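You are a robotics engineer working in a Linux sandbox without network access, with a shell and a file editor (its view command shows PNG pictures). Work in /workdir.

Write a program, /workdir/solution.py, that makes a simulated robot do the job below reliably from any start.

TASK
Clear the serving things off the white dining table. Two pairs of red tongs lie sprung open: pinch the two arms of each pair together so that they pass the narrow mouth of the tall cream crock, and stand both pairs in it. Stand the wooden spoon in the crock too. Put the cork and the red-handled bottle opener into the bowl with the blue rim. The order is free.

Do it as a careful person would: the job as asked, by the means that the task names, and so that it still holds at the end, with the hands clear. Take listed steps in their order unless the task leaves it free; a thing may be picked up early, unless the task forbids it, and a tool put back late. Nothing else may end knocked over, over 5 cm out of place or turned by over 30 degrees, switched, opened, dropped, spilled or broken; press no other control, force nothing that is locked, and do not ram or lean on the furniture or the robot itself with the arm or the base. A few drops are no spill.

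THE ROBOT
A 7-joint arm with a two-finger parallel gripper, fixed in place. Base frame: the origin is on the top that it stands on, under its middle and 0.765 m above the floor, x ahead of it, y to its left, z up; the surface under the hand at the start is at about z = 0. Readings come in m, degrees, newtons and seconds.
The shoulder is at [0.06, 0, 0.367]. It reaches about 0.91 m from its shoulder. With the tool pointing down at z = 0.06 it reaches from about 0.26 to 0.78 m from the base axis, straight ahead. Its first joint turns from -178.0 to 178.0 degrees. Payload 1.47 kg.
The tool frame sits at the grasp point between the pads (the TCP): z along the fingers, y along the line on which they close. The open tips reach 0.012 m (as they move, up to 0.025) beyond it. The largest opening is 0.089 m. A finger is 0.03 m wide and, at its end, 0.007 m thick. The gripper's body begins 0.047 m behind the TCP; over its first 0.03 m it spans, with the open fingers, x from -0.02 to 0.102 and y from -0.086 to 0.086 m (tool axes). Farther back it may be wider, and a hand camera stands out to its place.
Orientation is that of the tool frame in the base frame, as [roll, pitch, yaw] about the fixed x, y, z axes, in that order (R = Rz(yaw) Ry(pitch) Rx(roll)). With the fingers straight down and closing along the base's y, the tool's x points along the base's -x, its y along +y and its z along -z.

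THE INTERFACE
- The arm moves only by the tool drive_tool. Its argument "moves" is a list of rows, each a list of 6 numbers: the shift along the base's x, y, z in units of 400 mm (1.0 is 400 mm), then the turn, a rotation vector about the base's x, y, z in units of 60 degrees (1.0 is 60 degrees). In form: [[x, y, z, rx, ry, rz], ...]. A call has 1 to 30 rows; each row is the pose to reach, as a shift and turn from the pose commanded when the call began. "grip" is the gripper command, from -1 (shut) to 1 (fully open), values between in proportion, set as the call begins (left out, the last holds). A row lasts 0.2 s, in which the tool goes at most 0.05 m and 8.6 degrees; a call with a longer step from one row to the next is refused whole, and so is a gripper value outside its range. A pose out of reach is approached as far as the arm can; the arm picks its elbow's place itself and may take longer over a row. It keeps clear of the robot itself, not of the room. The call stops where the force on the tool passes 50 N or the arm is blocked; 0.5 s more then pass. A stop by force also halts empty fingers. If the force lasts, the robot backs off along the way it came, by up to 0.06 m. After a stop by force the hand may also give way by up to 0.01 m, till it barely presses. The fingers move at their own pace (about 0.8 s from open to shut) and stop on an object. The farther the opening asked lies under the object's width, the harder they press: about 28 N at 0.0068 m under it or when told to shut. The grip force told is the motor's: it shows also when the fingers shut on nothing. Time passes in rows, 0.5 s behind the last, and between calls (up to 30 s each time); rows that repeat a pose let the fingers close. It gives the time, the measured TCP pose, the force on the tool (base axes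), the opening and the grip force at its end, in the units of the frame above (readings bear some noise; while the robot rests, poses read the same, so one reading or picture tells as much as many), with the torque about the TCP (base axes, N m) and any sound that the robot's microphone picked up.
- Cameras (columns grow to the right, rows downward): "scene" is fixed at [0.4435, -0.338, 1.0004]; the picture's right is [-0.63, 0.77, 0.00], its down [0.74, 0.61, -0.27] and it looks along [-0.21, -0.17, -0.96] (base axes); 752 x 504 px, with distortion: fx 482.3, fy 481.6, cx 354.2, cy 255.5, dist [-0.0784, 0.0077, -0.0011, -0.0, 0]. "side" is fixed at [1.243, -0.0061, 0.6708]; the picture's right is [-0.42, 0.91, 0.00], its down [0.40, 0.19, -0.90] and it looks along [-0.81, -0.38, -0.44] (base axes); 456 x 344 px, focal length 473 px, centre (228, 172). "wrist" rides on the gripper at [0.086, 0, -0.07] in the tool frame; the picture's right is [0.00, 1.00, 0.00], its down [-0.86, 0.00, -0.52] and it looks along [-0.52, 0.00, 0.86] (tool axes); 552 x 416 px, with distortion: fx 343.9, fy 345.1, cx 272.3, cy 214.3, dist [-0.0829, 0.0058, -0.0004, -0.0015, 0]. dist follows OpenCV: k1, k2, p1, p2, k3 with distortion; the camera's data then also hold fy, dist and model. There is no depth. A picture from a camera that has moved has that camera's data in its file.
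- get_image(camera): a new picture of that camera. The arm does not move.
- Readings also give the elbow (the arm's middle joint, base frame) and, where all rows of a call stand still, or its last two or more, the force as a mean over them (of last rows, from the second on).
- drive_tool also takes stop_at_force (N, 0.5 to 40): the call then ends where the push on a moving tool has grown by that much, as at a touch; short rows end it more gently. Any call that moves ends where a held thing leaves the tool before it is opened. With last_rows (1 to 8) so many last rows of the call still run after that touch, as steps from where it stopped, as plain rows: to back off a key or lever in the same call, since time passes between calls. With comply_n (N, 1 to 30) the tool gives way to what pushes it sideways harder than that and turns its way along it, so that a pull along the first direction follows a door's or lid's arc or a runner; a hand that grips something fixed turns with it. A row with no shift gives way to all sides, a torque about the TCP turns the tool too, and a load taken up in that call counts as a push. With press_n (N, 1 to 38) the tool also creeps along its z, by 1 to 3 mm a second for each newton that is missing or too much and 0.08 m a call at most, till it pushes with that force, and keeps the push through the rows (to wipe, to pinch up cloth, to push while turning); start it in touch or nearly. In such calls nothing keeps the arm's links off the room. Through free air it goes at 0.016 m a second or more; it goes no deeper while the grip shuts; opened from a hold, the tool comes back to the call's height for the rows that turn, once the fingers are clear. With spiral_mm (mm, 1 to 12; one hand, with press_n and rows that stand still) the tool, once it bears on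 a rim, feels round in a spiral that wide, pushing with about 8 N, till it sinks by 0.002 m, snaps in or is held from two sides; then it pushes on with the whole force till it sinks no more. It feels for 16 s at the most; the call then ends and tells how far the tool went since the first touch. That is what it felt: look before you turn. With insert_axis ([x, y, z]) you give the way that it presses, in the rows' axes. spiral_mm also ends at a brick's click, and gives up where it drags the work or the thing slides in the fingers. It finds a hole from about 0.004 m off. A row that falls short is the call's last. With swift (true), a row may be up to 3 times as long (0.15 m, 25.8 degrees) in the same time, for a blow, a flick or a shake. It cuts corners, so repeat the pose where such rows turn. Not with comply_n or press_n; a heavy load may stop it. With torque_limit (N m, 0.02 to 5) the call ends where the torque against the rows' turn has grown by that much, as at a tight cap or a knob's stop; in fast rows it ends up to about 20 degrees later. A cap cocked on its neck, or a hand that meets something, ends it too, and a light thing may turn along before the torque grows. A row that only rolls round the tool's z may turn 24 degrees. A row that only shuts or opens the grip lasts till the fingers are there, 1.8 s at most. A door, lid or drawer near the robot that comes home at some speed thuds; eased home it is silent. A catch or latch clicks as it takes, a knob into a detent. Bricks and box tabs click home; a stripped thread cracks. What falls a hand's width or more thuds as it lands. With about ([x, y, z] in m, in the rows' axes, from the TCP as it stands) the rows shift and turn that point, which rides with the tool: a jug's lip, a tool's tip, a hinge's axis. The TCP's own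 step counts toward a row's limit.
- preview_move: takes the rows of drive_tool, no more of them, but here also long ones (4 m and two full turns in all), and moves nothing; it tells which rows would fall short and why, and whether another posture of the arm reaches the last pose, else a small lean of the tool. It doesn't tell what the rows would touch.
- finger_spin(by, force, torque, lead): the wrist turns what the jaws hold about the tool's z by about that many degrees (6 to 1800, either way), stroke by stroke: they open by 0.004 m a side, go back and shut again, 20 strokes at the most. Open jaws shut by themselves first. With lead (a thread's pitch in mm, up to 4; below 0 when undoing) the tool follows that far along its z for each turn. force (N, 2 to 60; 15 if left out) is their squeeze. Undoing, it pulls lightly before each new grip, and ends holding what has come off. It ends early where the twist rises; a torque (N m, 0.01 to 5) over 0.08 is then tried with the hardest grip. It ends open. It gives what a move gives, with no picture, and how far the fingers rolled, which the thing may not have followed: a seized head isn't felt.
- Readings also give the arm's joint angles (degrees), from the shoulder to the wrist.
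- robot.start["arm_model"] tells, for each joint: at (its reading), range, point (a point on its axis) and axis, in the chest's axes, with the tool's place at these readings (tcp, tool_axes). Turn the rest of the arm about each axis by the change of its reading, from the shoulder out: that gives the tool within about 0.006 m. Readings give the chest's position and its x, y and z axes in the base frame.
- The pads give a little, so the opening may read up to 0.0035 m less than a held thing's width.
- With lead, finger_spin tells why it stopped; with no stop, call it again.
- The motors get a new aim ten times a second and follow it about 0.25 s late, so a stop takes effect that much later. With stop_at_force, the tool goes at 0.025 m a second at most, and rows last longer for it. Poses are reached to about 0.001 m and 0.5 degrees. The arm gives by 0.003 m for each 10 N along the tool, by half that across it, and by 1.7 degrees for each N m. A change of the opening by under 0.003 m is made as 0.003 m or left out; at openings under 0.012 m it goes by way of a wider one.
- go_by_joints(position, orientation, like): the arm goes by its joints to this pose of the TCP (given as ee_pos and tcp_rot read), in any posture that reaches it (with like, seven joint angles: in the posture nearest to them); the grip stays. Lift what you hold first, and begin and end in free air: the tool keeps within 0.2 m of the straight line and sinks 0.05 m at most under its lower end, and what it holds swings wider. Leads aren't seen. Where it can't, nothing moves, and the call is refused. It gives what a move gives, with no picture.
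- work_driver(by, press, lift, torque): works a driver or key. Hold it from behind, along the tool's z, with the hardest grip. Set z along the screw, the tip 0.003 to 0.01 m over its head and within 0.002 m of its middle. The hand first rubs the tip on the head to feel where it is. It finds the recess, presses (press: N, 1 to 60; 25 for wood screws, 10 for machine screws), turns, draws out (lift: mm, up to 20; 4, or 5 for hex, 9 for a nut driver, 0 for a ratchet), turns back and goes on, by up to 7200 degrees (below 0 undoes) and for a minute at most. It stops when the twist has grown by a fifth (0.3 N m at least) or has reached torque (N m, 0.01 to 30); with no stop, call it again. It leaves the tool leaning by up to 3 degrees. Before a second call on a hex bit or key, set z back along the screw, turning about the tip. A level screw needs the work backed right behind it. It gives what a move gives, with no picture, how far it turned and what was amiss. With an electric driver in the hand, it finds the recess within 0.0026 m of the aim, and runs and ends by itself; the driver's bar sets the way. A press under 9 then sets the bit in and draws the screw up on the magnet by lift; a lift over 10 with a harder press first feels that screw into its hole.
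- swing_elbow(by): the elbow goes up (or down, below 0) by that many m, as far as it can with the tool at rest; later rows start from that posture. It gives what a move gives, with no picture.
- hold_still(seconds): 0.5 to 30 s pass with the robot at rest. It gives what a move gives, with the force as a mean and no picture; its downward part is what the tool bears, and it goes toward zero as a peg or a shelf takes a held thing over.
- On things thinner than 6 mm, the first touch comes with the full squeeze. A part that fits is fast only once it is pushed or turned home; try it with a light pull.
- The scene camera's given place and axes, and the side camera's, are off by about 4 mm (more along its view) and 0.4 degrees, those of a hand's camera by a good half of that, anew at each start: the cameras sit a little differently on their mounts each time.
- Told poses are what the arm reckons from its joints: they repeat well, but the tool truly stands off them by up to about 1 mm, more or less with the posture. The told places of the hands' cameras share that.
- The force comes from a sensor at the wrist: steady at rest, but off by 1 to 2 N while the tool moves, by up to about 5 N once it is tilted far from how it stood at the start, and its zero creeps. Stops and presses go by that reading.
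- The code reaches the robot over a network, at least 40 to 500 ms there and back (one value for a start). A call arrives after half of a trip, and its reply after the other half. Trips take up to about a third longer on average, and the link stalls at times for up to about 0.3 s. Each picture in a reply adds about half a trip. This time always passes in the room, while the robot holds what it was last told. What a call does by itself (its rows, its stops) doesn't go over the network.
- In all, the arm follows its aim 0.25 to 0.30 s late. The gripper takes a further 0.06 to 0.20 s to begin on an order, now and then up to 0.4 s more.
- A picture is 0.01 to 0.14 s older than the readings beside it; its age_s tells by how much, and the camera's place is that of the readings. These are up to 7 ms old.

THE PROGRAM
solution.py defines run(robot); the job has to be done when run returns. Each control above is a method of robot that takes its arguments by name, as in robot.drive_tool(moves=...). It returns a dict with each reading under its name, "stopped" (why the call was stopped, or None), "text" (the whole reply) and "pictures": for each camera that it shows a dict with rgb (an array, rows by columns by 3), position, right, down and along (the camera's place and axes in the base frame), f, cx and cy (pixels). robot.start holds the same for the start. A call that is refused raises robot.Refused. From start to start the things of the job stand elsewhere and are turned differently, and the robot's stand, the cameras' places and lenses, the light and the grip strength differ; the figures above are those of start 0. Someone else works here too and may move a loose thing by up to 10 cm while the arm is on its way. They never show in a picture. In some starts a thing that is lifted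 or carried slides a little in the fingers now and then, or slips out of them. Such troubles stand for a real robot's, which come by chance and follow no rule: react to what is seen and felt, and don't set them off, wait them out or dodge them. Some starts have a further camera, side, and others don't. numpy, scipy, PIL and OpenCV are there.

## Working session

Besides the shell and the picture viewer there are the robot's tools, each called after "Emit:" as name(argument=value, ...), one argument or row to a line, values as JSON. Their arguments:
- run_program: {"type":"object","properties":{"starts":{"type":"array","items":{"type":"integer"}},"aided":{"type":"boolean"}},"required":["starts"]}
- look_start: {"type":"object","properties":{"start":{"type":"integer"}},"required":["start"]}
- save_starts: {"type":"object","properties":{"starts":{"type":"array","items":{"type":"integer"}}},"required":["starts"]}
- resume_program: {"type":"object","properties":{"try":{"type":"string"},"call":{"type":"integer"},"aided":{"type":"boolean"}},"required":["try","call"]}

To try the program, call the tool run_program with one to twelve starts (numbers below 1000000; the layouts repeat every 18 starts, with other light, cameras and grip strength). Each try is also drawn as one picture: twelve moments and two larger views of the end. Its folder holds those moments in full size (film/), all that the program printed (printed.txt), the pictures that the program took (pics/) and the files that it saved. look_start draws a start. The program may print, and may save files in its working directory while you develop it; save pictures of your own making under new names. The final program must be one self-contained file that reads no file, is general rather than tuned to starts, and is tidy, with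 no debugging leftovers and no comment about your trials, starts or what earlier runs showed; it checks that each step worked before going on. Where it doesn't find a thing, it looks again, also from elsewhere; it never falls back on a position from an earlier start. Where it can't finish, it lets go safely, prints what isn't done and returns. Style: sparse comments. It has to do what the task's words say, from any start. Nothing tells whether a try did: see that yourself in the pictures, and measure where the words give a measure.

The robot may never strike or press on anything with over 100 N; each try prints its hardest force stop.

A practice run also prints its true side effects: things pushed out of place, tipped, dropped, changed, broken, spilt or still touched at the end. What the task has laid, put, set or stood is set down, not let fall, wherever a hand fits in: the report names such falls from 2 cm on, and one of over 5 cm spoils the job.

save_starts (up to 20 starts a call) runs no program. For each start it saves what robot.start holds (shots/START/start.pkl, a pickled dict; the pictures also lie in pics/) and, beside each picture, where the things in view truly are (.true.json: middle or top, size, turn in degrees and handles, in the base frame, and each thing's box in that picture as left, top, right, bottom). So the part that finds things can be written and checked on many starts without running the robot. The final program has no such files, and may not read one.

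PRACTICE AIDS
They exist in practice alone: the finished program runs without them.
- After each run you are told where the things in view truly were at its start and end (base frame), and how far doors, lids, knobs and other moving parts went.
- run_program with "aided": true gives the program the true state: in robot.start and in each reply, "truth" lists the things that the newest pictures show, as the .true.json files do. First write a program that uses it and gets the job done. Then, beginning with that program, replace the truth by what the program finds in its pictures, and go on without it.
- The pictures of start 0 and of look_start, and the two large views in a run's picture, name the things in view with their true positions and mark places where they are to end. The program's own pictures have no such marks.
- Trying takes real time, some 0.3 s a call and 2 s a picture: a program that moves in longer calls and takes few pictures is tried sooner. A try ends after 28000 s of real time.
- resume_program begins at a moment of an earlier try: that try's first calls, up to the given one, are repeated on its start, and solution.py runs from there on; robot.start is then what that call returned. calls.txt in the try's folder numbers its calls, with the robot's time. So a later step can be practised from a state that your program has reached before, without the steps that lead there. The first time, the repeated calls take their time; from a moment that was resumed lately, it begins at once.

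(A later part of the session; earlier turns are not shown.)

```bash
cd /workdir && cat src/10_base.py src/25_things.py src/30_vision.py
```

```text
"""Clears the table: tongs and spoon into the crock, cork and bottle opener into the bowl."""
import collections
import contextlib
import copy
import functools
import itertools

import cv2
import numpy as np
from scipy.sparse.csgraph import dijkstra
from scipy.spatial import cKDTree
from scipy.spatial.transform import Rotation

X, Y, Z = np.eye(3)
rad = np.radians
inv = np.linalg.inv
norm = np.linalg.norm


class Trouble(Exception):
    """A step did not work."""


class NoWay(Trouble):
    """The arm has no clear way to do a step."""


# ---------------------------------------------------------------- geometry

def unit(v):
    return v / norm(v, axis=-1, keepdims=True)


def heading(angle):
    return np.array([np.cos(angle), np.sin(angle), 0.0])


def pose(place=(0, 0, 0), turn=(0, 0, 0)):
    T = np.eye(4)
    T[:3, :3] = Rotation.from_rotvec(turn).as_matrix()
    T[:3, 3] = place
    return T


def frame(place, x, z):
    """The pose whose x axis is x and whose z axis is as near to z as can be."""
    x = unit(np.asarray(x, float))
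    y = unit(np.cross(z, x))
    T = np.eye(4)
    T[:3] = np.c_[x, y, np.cross(x, y), place]
    return T


def carry(T, points):
    return points @ T[..., :3, :3].swapaxes(-1, -2) + T[..., None, :3, 3]


def spot(T, point):
    return T[:3, :3] @ point + T[:3, 3]


def raised(T, height):
    return pose(height * Z) @ T


def turn_between(A, B):
    return Rotation.from_matrix(B[..., :3, :3] @ A[..., :3, :3].swapaxes(-1, -2)).as_rotvec()


def blend(A, B, t):
    T = pose(turn=t * turn_between(A, B)) @ A
    T[:3, 3] = (1 - t) * A[:3, 3] + t * B[:3, 3]
    return T


def circle(radius, z=0.0, n=24):
    a = np.arange(n) * 2 * np.pi / n
    return np.c_[radius * np.cos(a), radius * np.sin(a), np.full(n, z)]


def revolve(profile, step=0.004):
    """Surface points of a round thing with this (radius, height) profile."""
    rings = [p for a, b in zip(profile, profile[1:])
             for p in np.linspace(a, b, int(norm(np.subtract(a, b)) / step) + 2)]
    return np.concatenate([circle(r, z, int(2 * np.pi * r / step) + 1) for r, z in rings])


# ---------------------------------------------------------------- the arm

# Covering spheres in mm: link, x, y, z (from the shoulder, all joints at zero), radius.
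LINKS = np.array([
    (0, 0, 0, -67, 55), (0, 0, 0, 0, 60), (1, 0, 65, 0, 58), (1, 0, 65, 53, 56), (1, 0, 45, 103, 56),
    (1, 0, 10, 153, 52), (1, 0, 0, 193, 50), (2, 10, 0, 223, 52), (2, 30, 15, 263, 55), (2, 52, 20, 293, 57),
    (3, 52, -50, 293, 55), (3, 15, -50, 323, 54), (3, -15, -45, 363, 54), (3, -25, -15, 403, 50),
    (3, -25, 0, 443, 46), (4, -25, 0, 478, 46), (4, -25, -35, 518, 40), (4, -25, -55, 558, 38),
    (4, -25, -60, 598, 38), (4, -25, -55, 636, 44), (5, -25, 14, 636, 52), (5, -60, 10, 636, 50),
    (5, -101, 0, 631, 48), (5, -101, 0, 673, 43), (5, -101, 0, 713, 43)])
# In the tool frame: the gripper's body, its plug box and the camera on its stalk.
PALM = np.array([s for y in (-1, 1) for s in (
    (0, 14 * y, -130, 39), (0, 16 * y, -100, 38), (0, 22 * y, -70, 27),
    (-42, 10 * y, -88, 22), (-42, 10 * y, -112, 22))]
    + [(90, 0, -77, 22), (68, 0, -98, 12), (50, 0, -112, 12)]) / 1000
OPEN = 0.089
FINGER_HALF = 0.015


def finger_reach(opening):
    """How far the tips stand beyond the TCP; they swing on 55 mm links."""
    return np.sqrt(0.055 ** 2 - (opening / 2 - 0.009) ** 2) - 0.030


def hand_spheres(opening):
    """Rows of x, y, z, radius and the room to keep, in the tool frame."""
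    tip, half = finger_reach(opening), opening / 2
    rows = [(*s, 0.006) for s in PALM]
    for side in (-1, 1):
        rows += [(x, side * (half + out), tip - back, r, 0.0) for x in (-0.011, 0, 0.011)
                 for out, back, r in ((.0035, .004, .004), (.004, .014, .0045), (.005, .026, .006), (.009, .04, .009))]
        rows += [(0, side * (half + 0.021), tip - 0.061, 0.019, 0.003),
                 (0, side * (half / 2 + 0.03), tip / 2 - 0.07, 0.019, 0.003)]
    return np.array(rows)


class Arm:
    def __init__(self, start):
        model = start["arm_model"]
        chest = np.eye(4)
        chest[:3] = np.c_[np.transpose(start["chest axes"]), start["chest position"]]
        self.low, self.high = rad(model["range"]).T
        self.tool = chest @ frame(model["tcp"], model["tool_axes"][0], model["tool_axes"][2])
        self._set_joints(carry(chest, np.array(model["point"])), unit(np.array(model["axis"]) @ chest[:3, :3].T))
        zero = self.frames(-rad(model["at"]))
        self.tool = zero[7]
        self._set_joints(*self._joints(zero))
        self.shoulder = self.point[1]

    def _set_joints(self, point, axis):
        self.point, self.axis = point, axis
        self.cross = np.array([np.cross(np.eye(3), a) for a in axis])

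    def _joints(self, F):
        R = F[..., :7, :3, :3]
        return (R @ self.point[..., None])[..., 0] + F[..., :7, :3, 3], (R @ self.axis[..., None])[..., 0]

    def frames(self, q):
        """The motions of the seven links, then the tool's pose."""
        a = q[..., None, None]
        R = np.eye(3) + np.sin(a) * self.cross + (1 - np.cos(a)) * (self.cross @ self.cross)
        F = np.zeros(q.shape[:-1] + (8, 4, 4))
        F[..., :7, :3, :3] = R
        F[..., :7, :3, 3] = self.point - (R @ self.point[..., None])[..., 0]
        F[..., 3, 3] = 1
        F[..., 7, :, :] = self.tool
        for j in range(1, 8):
            F[..., j, :, :] = F[..., j - 1, :, :] @ F[..., j, :, :]
        return F

    def tool_at(self, q):
        return self.frames(q)[..., 7, :, :]

    def solve(self, T, q, rounds):
        """Least-motion inverse kinematics for a batch; also tells which postures arrived."""
        for _ in range(rounds):
            F = self.frames(q)
            miss = np.c_[T[..., :3, 3] - F[:, 7, :3, 3], 0.3 * turn_between(F[:, 7], T)]
            point, axis = self._joints(F)
            J = np.concatenate([np.cross(axis, F[:, 7:, :3, 3] - point), 0.3 * axis], -1)
            step = (J @ np.linalg.solve(J.swapaxes(1, 2) @ J + 1e-4 * np.eye(6), miss[..., None]))[..., 0]
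            q = np.clip(q + step / np.maximum(1, np.abs(step).max(1, keepdims=True) / 0.5), self.low, self.high)
        return q, norm(miss, axis=1) < 0.001

    def slack(self, q):
        """How far the joints are from their limits."""
        return np.minimum(q - self.low, self.high - q).min(-1)

    def stretch(self, T):
        """The share of the arm's length that these tool poses need at least."""
        wrist = T[..., :3, 3] - 0.247 * T[..., :3, 2] - self.shoulder
        axial = (wrist * T[..., :3, 2]).sum(-1)
        return np.hypot(axial, norm(np.cross(wrist, T[..., :3, 2]), axis=-1) - 0.076) / 0.649

    def seeds(self, T, rng):
        away = T[:, :3, 3] - 0.2 * T[:, :3, 2] - self.shoulder
        swing = rng.uniform(-1, 1, (len(T), 1))
        q = rad(rng.uniform([-10, 10, -10, 40, -100, -70, -140], [10, 50, 10, 120, 100, 130, 140], (len(T), 7))
                + swing * [-50, 0, 95, 0, -60, 0, 0] + np.abs(swing) * [0, 50, 0, 0, 0, 0, 0])
        q[:, 0] += np.arctan2(away[:, 1], away[:, 0])
        return q

    def spheres(self, F, hand):
        """Centres, radii and the room to keep, for the links and the given spheres of the tool."""
        links = F[..., LINKS[:, 0], :3, :]
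        centres = (links[..., :3] @ (LINKS[:, 1:4] / 1000 + self.shoulder)[..., None])[..., 0] + links[..., 3]
        return (np.concatenate([centres, carry(F[..., 7, :, :], hand[:, :3])], -2),
                np.r_[LINKS[:, 4] / 1000, hand[:, 3]], np.r_[np.full(len(LINKS), 0.012), hand[:, 4]])

    def apart(self, a, b):
        """How far the arm lies apart in two postures, from the elbow on."""
        centres = self.spheres(self.frames(np.array([a, b])), hand_spheres(OPEN))[0][:, 9:]
        return norm(centres[0] - centres[1], axis=1).max()

    @staticmethod
    def own_room(centres, radii):
        """The gap between what the wrist carries and the arm up to its forearm."""
        near, far = centres[..., :18, :], centres[..., len(LINKS) + 6:, :]
        squared = ((near ** 2).sum(-1)[..., None] + (far ** 2).sum(-1)[..., None, :]
                   - 2 * near @ far.swapaxes(-1, -2))
        return (np.sqrt(np.abs(squared)) - radii[:18, None] - radii[len(LINKS) + 6:]).min((-1, -2))


# ---------------------------------------------------------------- obstacles

STAND = np.array([(-0.17, -0.15, -0.1), (0.15, 0.23, 0.11)])
POST, POST_RADIUS = (-0.12, 0.17), 0.02
BOUQUET_TOP, BOUQUET_RADIUS, VASE_RADIUS = 0.435, 0.145, 0.047
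FAR = 0.05


class Room:
    """Free space: above the table, beside the robot's stand, the bouquet and a cloud of small things."""

    def __init__(self, bouquet, cloud=()):
        self.bouquet = bouquet
        self.tree = cKDTree(np.concatenate([[(9, 9, 9)], *cloud]))

    def distance(self, P):
        z = P[..., 2]
        stand = norm(np.maximum(np.maximum(STAND[0] - P, P - STAND[1]), 0), axis=-1)
        column = np.hypot(np.hypot(P[..., 0] - 0.06, P[..., 1]), np.maximum(z - 0.3, 0)) - 0.065
        post = norm(P[..., :2] - POST, axis=-1) - POST_RADIUS
        r = norm(P[..., :2] - self.bouquet, axis=-1)
        side, top = r - BOUQUET_RADIUS + 0.02, z - BOUQUET_TOP + 0.02
        crown = np.where((side > 0) & (top > 0), np.hypot(side, top), np.maximum(side, top)) - 0.02
        crown = np.maximum(crown, 0.64 * (r - 0.05) - 0.77 * (z - 0.235))
        vase = np.maximum(r - VASE_RADIUS, z - 0.3)
        return np.minimum.reduce([stand, column, post, crown, vase])

    def gap(self, P, radii, keep):
        """The least spare room of sets of spheres, up to FAR."""
        need = radii + keep
        gaps = np.minimum(self.distance(P), P[..., 2]) - need
        for group, reach in ((need > 0.03, 0.08), (need <= 0.03, 0.03)):
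            low = group & (P[..., 2] < 0.31 + reach + FAR)
            near = self.tree.query(P[low], distance_upper_bound=reach + FAR)[0]
            gaps[low] = np.minimum(gaps[low], near - np.broadcast_to(need, gaps.shape)[low])
        return np.minimum(gaps.min(-1), FAR)

    def hand_gap(self, T, hand):
        return self.gap(carry(T, hand[:, :3]), hand[:, 3], hand[:, 4])

    def arm_gap(self, arm, q, hand):
        centres, radii, keep = arm.spheres(arm.frames(q), hand)
        return np.minimum(self.gap(centres[..., 5:, :], radii[5:], keep[5:]), arm.own_room(centres, radii))


# ---------------------------------------------------------------- the things

CROCK_RIM, CROCK_FLOOR, CROCK_NECK = 0.200, 0.005, 0.0365
CROCK = revolve([(0.056, 0.01), (0.056, 0.16), (0.046, 0.182), (0.045, 0.2), (0.04, 0.201), (CROCK_NECK, 0.188)], 0.006)
BOWL_RIM, BOWL_RADIUS = 0.065, 0.0655
BOWL_INSIDE = np.array([(0, 0.007), (0.03, 0.007), (0.044, 0.016), (0.054, 0.028), (0.059, 0.042), (0.063, BOWL_RIM)])
BOWL = revolve([*BOWL_INSIDE, (0.068, BOWL_RIM), (0.062, 0.03)])
TONGS_OPEN, TONGS_PINCHED = rad(6.15), rad([-1.1, -0.7, -0.3, 0.9])


def rod(x0, r0, x1, r1, rings=2):
    return np.concatenate([circle(r, x, 10) for x, r in np.linspace((x0, r0), (x1, r1), rings)])[:, [2, 0, 1]]


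def plate(outline, thickness):
    """An upright plate, from (x, half height) pairs."""
    return np.array([(x, y * thickness / 2, z * h) for x, h in outline for y in (-1, 1) for z in (-1, 1)])


Shape = collections.namedtuple("Shape", "colour coloured steel")


def tongs_shape(spread):
    """The hinge is the origin, the tips lie along x."""
    red = [np.concatenate([circle(r, side * z, 12) for r, z in ((0.0083, 0.0094), (0.0083, 0.0137), (0.0073, 0.0146))])
           for side in (-1, 1)]
    steel = [np.r_[circle(0.0072, -0.009, 12), circle(0.0072, 0.009, 12)]]
    ring = [carry(pose(-0.0133 * X, a * Z), circle(0.0022, 0, 6)[:, [0, 2, 1]] + 0.0064 * X)
            for a in rad(np.arange(0, 361, 40))]
    red += [np.r_[a, b] for a, b in zip(ring, ring[1:])]
    for side in (-1, 1):
        arm = pose(turn=side * spread * Z) @ pose(side * 0.0064 * Y)
        tip = [(0.202, 0.007), (0.228, 0.0145), (0.245, 0.0145), (0.256, 0.009), (0.261, 0.002)]
        red += [carry(arm, plate([(0.022, 0.009), (0.16, 0.009)], 0.0034)), carry(arm, plate(tip, 0.0035))]
        steel += [carry(arm, plate([(a, 0.008), (b, 0.008)], 0.003)) for a, b in ((0.004, 0.022), (0.16, 0.202))]
    return Shape("red", red, steel)


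def spoon_shape():
    oval = circle(1, 0, 16) * (0.043, 0.024, 0)
    handle = np.r_[rod(0, 0.002, 0.002, 0.0046), rod(0.006, 0.0062, 0.217, 0.0053, 9)]
    return Shape("wood", [handle, np.r_[oval + (0.256, 0, 0.006), 0.6 * oval + (0.256, 0, -0.004)]], [])


def opener_shape():
    head = np.array([(x, y * s, z) for x, y in ((0.1, 0.008), (0.11, 0.02), (0.14, 0.018))
                     for s in (-1, 1) for z in (-0.003, 0.003)])
    handle = np.r_[rod(0, 0.007, 0.012, 0.0105), rod(0.035, 0.011, 0.088, 0.008)]
    return Shape("red", [handle], [rod(0.088, 0.007, 0.1, 0.006), head])


def fill(parts, step=0.005):
    """Points all over convex parts."""
    points = np.concatenate([np.linspace(a, b, int(norm(a - b) / step * 1.5) + 2)
                             for part in parts for a, b in itertools.combinations(part, 2)])
    return points[np.unique(np.round(points / step), axis=0, return_index=True)[1]]


def chain(*runs):
    """Spheres along x, as (from, to, radius) runs."""
    return np.array([(x, 0, 0, r, 0.0) for a, b, r in runs for x in np.linspace(a, b, int((b - a) / 0.025) + 2)])


class Kind:
    """Shape, look and handling of one kind of thing. Its x axis runs to the end that goes in first.

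    Its rests are the poses in which it stays on a table, the usual one first."""

    def __init__(self, name, count, sure, shape, rests, ends, balance, widths, spheres, pinched=None):
        self.name, self.count, self.sure = name, count, sure
        self.shape, self.held_shapes = shape, pinched or [shape]
        self.cloud = fill(shape.coloured + shape.steel)
        self.rests = [rest @ pose(-balance * X) for rest in rests]
        self.back, self.tip = ends
        self.balance = balance
        self.held_width, self.span = widths
        self.spheres = spheres


TONGS = Kind("tongs", 2, 0.52, tongs_shape(TONGS_OPEN),
             [pose(0.015 * Z), frame(0.021 * Z, X + TONGS_OPEN * Z, -Y)], (-0.022, 0.261), 0.115, (0.015, 0.052),
             chain((0, 0.25, 0.015)), [tongs_shape(spread) for spread in TONGS_PINCHED])
SPOON = Kind("wooden spoon", 1, 0.55, spoon_shape(), [pose(0.006 * Z)], (0, 0.299), 0.165, (0.012, 0.038),
             chain((0, 0.21, 0.008), (0.24, 0.275, 0.024)))
OPENER = Kind("bottle opener", 1, 0.62, opener_shape(), [pose(0.011 * Z)], (0, 0.14), 0.065, (0.021, 0.048),
              chain((0.01, 0.09, 0.011), (0.12, 0.12, 0.021)))
CORK = Kind("cork", 1, 0.42, Shape("wood", [rod(-0.022, 0.0115, 0.022, 0.0115)], []),
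            [frame(0.022 * Z, Z, X), pose(0.0115 * Z)], (-0.022, 0.022), 0.0, (0.023, 0.05),
            chain((-0.011, 0.011, 0.016)))


class Thing:
    def __init__(self, kind, at):
        self.kind, self.at = kind, at
< truncated lines 350-479 >
...rnPoints=False).ravel()
            for i, j in zip(hull, np.roll(hull, -1)):
                along = corners[j] - corners[i]
                count = int(norm(along) / 7) + 1
                points.append(np.linspace(part[i], part[j], 2 * count + 1)[1::2])
                normals.append(np.tile([along[1], -along[0]], (count, 1)) / count)
        points, normals = np.concatenate(points), np.concatenate(normals)
        mask = self.silhouette(shape.coloured, T, shape.steel).astype("f")
        inner, outer = (sample(mask, (self.pixels(carry(T, points)) + step * unit(normals + 1e-9)).astype("f"))
                        for step in (-0.7, 2))
        free = (inner > 0.3) & (outer < 0.5)
        free[0] = True
        return points[free], normals[free].astype("f")

    def slope(self, colour, sigma):
        if (colour, sigma) not in self._slopes:
            down, right = np.gradient(blur(self.layers[colour], sigma))
            self._slopes[colour, sigma] = np.dstack([right, down]) * 2.5 * sigma
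        return self._slopes[colour, sigma]

    def mean(self, layer, mask):
        return np.sum(self.layers[layer] * self.seen * mask) / (np.sum(self.seen * mask) + 3)

    def match(self, shape, T, strict=1.0):
        """How well the colour fills the thing's silhouette and no more, and which share of it is visible."""
        inside = self.silhouette(shape.coloured, T, shape.steel)
        band = cv2.dilate(inside, disc(6)) - cv2.dilate(inside, disc(2))
        within, around = self.mean(shape.colour, inside), self.mean(shape.colour, band)
        points = np.concatenate([np.linspace(part.min(0), part.max(0), 2 + int(np.ptp(part[:, 0]) / 0.01))
                                 for part in shape.coloured])
        return within - strict * around, sample(self.seen, self.pixels(carry(T, points))).mean()


class Chart:
    """A square map of a level plane."""

    def __init__(self, middle, reach, cell):
        self.middle, self.cell = middle, cell
        steps = np.arange(-reach, reach + cell / 2, cell)
        self.xy = np.stack(np.meshgrid(steps, steps), -1) + middle

    def pixels(self, view, height):
        return view.pixels(np.dstack([self.xy, np.full(self.xy.shape[:2], height)]))

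    def peaks(self, score, count, apart):
        """The best places, with their rows and columns."""
        score = score.copy()
        for _ in range(count):
            index = np.unravel_index(score.argmax(), score.shape)
            yield self.xy[index], index
            score[norm(self.xy - self.xy[index], axis=-1) < apart] = -9


# ---------------------------------------------------------------- finding things

def nudges(T, pivot, moves, amounts):
    """T after small moves (rows of shift and turn) about the pivot, one result for each row of amounts."""
    twists = amounts @ moves
    M = np.tile(np.eye(4), (len(amounts), 1, 1))
    M[:, :3, :3] = Rotation.from_rotvec(twists[:, 3:]).as_matrix()
    M[:, :3, 3] = twists[:, :3] + pivot - M[:, :3, :3] @ pivot
    return M @ T


def fit(views, shape, T, pivot, moves, coarse):
    """The pose near T whose outline lies best on the colour's edges; moves are the likely errors."""
    rng = np.random.default_rng(0)
    moves = np.array(moves)
    mean, spread = np.zeros(len(moves)), np.eye(len(moves))
    for sigma, count in ((coarse, 700), (coarse / 2, 250), (1.2, 160), (1.2, 120)):
        best = nudges(T, pivot, moves, mean[None])[0]
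        outlines = [view.outline(shape, best) for view in views]
        for _ in range(4):
            amounts = rng.multivariate_normal(mean, spread, count)
            poses = nudges(T, pivot, moves, amounts)
            score = -0.002 * (amounts ** 2).sum(1)
            for view, (points, normals) in zip(views, outlines):
                slopes = sample(view.slope(shape.colour, sigma), view.pixels(carry(poses, points)))
                score -= (slopes * normals).sum((1, 2)) / (norm(normals, axis=1).sum() + 1)
            elite = amounts[np.argsort(-score)[:max(count // 12, 14)]]
            mean, spread = elite.mean(0), 1.6 * np.cov(elite.T) + 1e-5 * np.eye(len(moves))
    return nudges(T, pivot, moves, mean[None])[0]


def sliding(shift, turn):
    return [np.r_[shift * X, 0, 0, 0], np.r_[shift * Y, 0, 0, 0], np.r_[0, 0, 0, turn * Z]]


def head_first(view, thing):
    """The opener, turned round if its steel head shows at the handle's other end."""
    grain = view.layers["grain"] * cv2.erode(view.seen, disc(4))
    both = [thing.at, thing.at @ pose(0.088 * X, np.pi * Z)]
    heads = [view.silhouette(OPENER.shape.steel[1:], T) for T in both]
    ahead, behind = (np.sum(grain * head) / (head.sum() + 1) for head in heads)
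    return Thing(OPENER, both[int(behind > ahead + 0.012)])


def settle(view, thing, shift):
    """The thing where it fits best on the table nearby, how well it fits there, and how freely it shows."""
    kind = thing.kind
    thing = head_first(view, thing) if kind is OPENER else thing
    coarse = np.clip(shift * view.focal[0] / norm(thing.middle - view.place), 3, 10)
    moves = sliding(shift, min(shift / (kind.tip - kind.balance), 0.3))
    thing = Thing(kind, fit([view], kind.shape, thing.at, thing.middle, moves, coarse))
    quality, visible = view.match(kind.shape, thing.at)
    inside = np.pad(view.silhouette(kind.shape.coloured, thing.at), 9)
    around = cv2.dilate(inside, disc(9)) - inside
    # A strip of wooden floor along the picture's border can look like the spoon or the cork.
    framed = around[9:-9, 9:-9].sum() / max(around.sum(), 1) if kind.shape.colour == "wood" else 1
    plain = view.without(thing.mask(view)).mean("plain", around[9:-9, 9:-9]) * framed ** 3
    return thing, quality, min(visible / 0.7, 1) * min(plain / 0.75, 1)


def between_pads(above, close, thing, pivot):
    """Whether the thing still lies where it did before the hand came down."""
    shape = thing.kind.shape
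    moves = sliding(0.003, rad(1)) + [np.r_[0.003 * Z, 0, 0, 0], np.r_[0, 0, 0, rad(1) * thing.at[:3, 1]]]
    at = fit([above, close], shape, thing.at, pivot, moves, 10.0)
    alone = fit([close], shape, at, pivot, sliding(0.004, rad(1.5)), 10.0)
    quality, visible = close.match(shape, alone)
    moved = norm(spot(alone @ inv(at), pivot) - pivot)
    return quality > 0.4 and visible > 0.25 and moved < 0.006


def in_hand(view, kind, at, pivot, wide):
    """Where a held thing fits best near the pose 'at', and how well; it may have slid and turned between the pads."""
    along, across, up = at[:3, :3].T
    # The spoon is seen nearly end on: a slide hardly shows, and a shadow on its handle can pass for its tip.
    slide, doubt = (0.0008, 0.4) if kind is SPOON else (0.005, 0)
    moves = np.array([np.r_[slide * along, 0, 0, 0], np.r_[0.003 * up, 0, 0, 0], np.r_[0, 0, 0, rad(3) * across],
                      np.r_[0.002 * across, 0, 0, 0], np.r_[0, 0, 0, rad(0.5) * up], np.r_[0, 0, 0, rad(2) * along]])
    starts = [(0, 0, 0)]
    if wide:
        starts += [(0, 2, 0), (0, -2, 0), (2.5, 0, 0), (-2.5, 0, 0), (0, 0, 2.5), (0, 0, -2.5), (0, 0, 5), (0, 0, -5)]
    fits = []
    for (rank, shape), start in itertools.product(enumerate(kind.held_shapes), starts):
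        T = fit([view], shape, nudges(at, pivot, moves[:3], np.array([start]))[0], pivot, moves, 7.0)
        past_tip = view.pixels(spot(T, kind.tip * X)) + np.float32([(0, k) for k in range(12, 50, 6)])
        odds = 0.006 * norm(start) + 0.009 * rank + doubt * sample(view.layers[shape.colour], past_tip).mean()
        fits.append((view.match(shape, T, 0.6)[0] - odds, shape, T))
    _, shape, T = max(fits, key=lambda candidate: candidate[0])
    return T, view.match(shape, T, 0.3)[0]


def inside_crock(view, kind, crock, at):
    """Whether the crock is under the hand, with its near rim in front of the held thing."""
    x, _, z = spot(inv(at), (*crock, CROCK_RIM))
    strip = [[(x, y, z + out) for y in np.linspace(-0.005, 0.005, 9)] for out in np.linspace(0.03, 0.056, 14)]
    covered = sample(view.layers[kind.shape.colour], view.pixels(carry(at, np.array(strip)))).max(1).min()
    return covered < 0.4 and find_rim(view, CROCK_LIP, crock, 0.012)[1] > 0.15


def leaning_opener(view, bowl):
    """The pose in which the opener leans in the bowl, with its head down or up."""
    red, fits = blur(view.layers["red"], 2), []
    for side in (1, -1):
        leaning = pose((-side * 0.027, 0, 0.052), side * rad(31) * Y) @ pose(-0.07 * X)
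        poses = np.array([pose((*bowl, 0), a * Z) @ leaning for a in rad(np.arange(0, 360, 6))])
        guess = poses[sample(red, view.pixels(carry(poses, np.linspace(0.005 * X, 0.085 * X, 12)))).mean(1).argmax()]
        at = fit([view], OPENER.shape, guess, spot(guess, 0.045 * X), sliding(0.008, 0.15), 6.0)
        fits.append((view.match(OPENER.shape, at)[0] - 10 * abs((inv(guess) @ at)[0, 3]), at))
    return max(fits, key=lambda pair: pair[0])[1]


def search(view, kind, rest, chart, allowed):
    """The places on the chart where a thing seems to rest in this way, each with how surely it is there."""
    height = min(spot(rest, kind.balance * X)[2], 0.015)
    layer = blur(sample(view.layers[kind.shape.colour] * view.seen, chart.pixels(view, height)), 0.8)
    half = int((max(kind.tip - kind.balance, kind.balance - kind.back) + 0.03) / chart.cell)
    poses = [pose(turn=rad(a) * Z) @ rest for a in (range(0, 180, 20) if kind is CORK else range(0, 360, 5))]
    scores = np.empty((len(poses), *layer.shape), np.int8)
    for k, T in enumerate(poses):
        inside = np.zeros((2 * half + 1,) * 2, np.uint8)
        for part in kind.shape.coloured:
            corners = np.round((carry(T, part)[:, :2] / chart.cell + half) * 8).astype(np.int32)
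            cv2.fillConvexPoly(inside, cv2.convexHull(corners), 1, shift=3)
        band = cv2.dilate(inside, disc(0.024 / chart.cell)) - cv2.dilate(inside, disc(0.01 / chart.cell))
        scores[k] = 80 * cv2.filter2D(layer, -1, np.float32(inside / inside.sum() - 1.5 * band / band.sum()))
    score = np.where(allowed(chart.xy), scores.max(0) / 80, -1)
    for xy, (row, column) in chart.peaks(score, 4, 0.03):
        if score[row, column] > 0.15:
            guess = Thing(kind, pose((*xy, 0)) @ poses[scores[:, row, column].argmax()])
            thing, quality, free = settle(view, guess, 0.007)
            if allowed(thing.middle[:2]):
                yield thing, quality * free


# A cue is a radius that is lower in the layer than the rim, by how much at best, and the cue's weight.
Rim = collections.namedtuple("Rim", "name layer height radius cues sure")
CROCK_LIP = Rim("crock", "shade", CROCK_RIM, 0.042,
                ((0.034, 0.25, 0.3), (0.039, 0.1, 0.35), (0.0445, 0.06, 0.35)), 0.36)
BOWL_LIP = Rim("bowl", "blue", BOWL_RIM, BOWL_RADIUS, ((0.0595, 0.04, 0.6), (0.0715, 0.04, 0.4)), 0.48)


def find_rim(view, rim, middle, reach, allowed=None):
    """The middle of a vessel's rim within reach, how well it fits, and how much of the rim is visible."""
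    rays = circle(1, 0, 48)[:, :2]
    for cell in (max(reach / 250, 0.0012), 0.0005):
        edge = int(0.075 / cell) + 1
        chart = Chart(middle, reach + edge * cell, cell)
        pixels = chart.pixels(view, rim.height)
        size = len(pixels) - 2 * edge

        def on_ring(layer, radius):
            return [layer[edge + j:edge + j + size, edge + i:edge + i + size]
                    for i, j in np.round(rays * radius / cell).astype(int)]

        seen = sample(view.seen, pixels) > 0.99
        pale = sample(view.layers["pale"], pixels)
        layer = blur(sample(view.layers[rim.layer], pixels), 0.6)
        score, visible = np.zeros((2, size, size), np.float32)
        for radius, full, weight in rim.cues:
            rings = [on_ring(m, r) for m in (layer, seen) for r in (rim.radius, radius)]
            for a, b, a_seen, b_seen, clean in zip(*rings, on_ring(pale, rim.radius)):
                score += weight * np.tanh((a - b) / full) * (a_seen & b_seen) * clean
                visible += weight * (a_seen & b_seen)
        places = chart.xy[edge:-edge, edge:-edge]
        ranking = np.where(allowed(places) if allowed else True, score / np.maximum(visible, 34), -1)
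        row, column = np.unravel_index(ranking.argmax(), score.shape)
        middle, reach = places[row, column], 0.005
    return middle, score[row, column] / max(visible[row, column], 18), visible[row, column] / len(rays)


def find_bouquet(view, chart):
    """The middle of the leaves and how much of them is visible."""
    pixels = chart.pixels(view, 0.31)
    seen = sample(view.seen, pixels)
    crown = disc(0.09 / chart.cell).astype("f")
    score = cv2.filter2D(seen * (sample(view.layers["leaf"], pixels) - 0.25), -1, crown / crown.sum())
    xy, index = next(chart.peaks(score, 1, 0))
    return xy, seen[norm(chart.xy - xy, axis=-1) < 0.1].mean() * (score[index] > 0.05)


def find_table(view, chart):
    """The outline of the table's visible part."""
    white = sample((view.light > 0.7) * (view.layers["tint"] < 0.07) * view.seen, chart.pixels(view, 0)) > 0.5
    white = cv2.morphologyEx(white.astype(np.uint8), cv2.MORPH_OPEN, disc(0.015 / chart.cell))
    count, labels, stats, _ = cv2.connectedComponentsWithStats(cv2.dilate(white, disc(0.03 / chart.cell)))
    if count < 2:
        raise Trouble("the table is not in view")
    top = chart.xy[(labels == 1 + stats[1:, cv2.CC_STAT_AREA].argmax()) & (white > 0)]

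    def edge(angle):
        """The longest straight end of the white in this direction, and how far out it lies."""
        out = top[::3] @ heading(angle)[:2]
        counts, steps = np.histogram(out, np.arange(np.median(out), out.max() + 0.03, 0.004))
        drops = (counts[:-3] - 3 * counts[3:]) * 3 * chart.cell ** 2 / 0.004
        return drops.max(), steps[drops.argmax() + 3]

    sides = np.arange(4) * np.pi / 2
    turn = max(rad(np.arange(0, 90, 1.0)), key=lambda a: sum(edge(a + side)[0] for side in sides))
    for angle, (length, out) in [(turn + side, edge(turn + side)) for side in sides]:
        if length > 0.15:
            top = top[top @ heading(angle)[:2] < out]
    return cv2.convexHull(top.astype("f"))[:, 0]


def find_clutter(view, chart, table):
    """Points on what lies on the table and is not known."""
    odd = sample((1 - view.layers["plain"]) * view.seen, chart.pixels(view, 0.012)) > 0.35
    odd = np.uint8(odd & (depth_in(table, chart.xy) > 0.012))
    odd = cv2.morphologyEx(cv2.morphologyEx(odd, cv2.MORPH_CLOSE, disc(0.009 / chart.cell)),
                           cv2.MORPH_OPEN, disc(0.012 / chart.cell))
    xy = chart.xy[::2, ::2][cv2.dilate(odd, disc(1))[::2, ::2] > 0]
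    return np.c_[xy, np.full(len(xy), 0.024)]


def depth_in(outline, xy):
    """How far points lie inside a convex outline."""
    sides = unit(np.roll(outline, -1, 0) - outline)
    inward = np.c_[-sides[:, 1], sides[:, 0]]
    return functools.reduce(np.minimum, (xy @ normal - corner @ normal for corner, normal in zip(outline, inward)))
```

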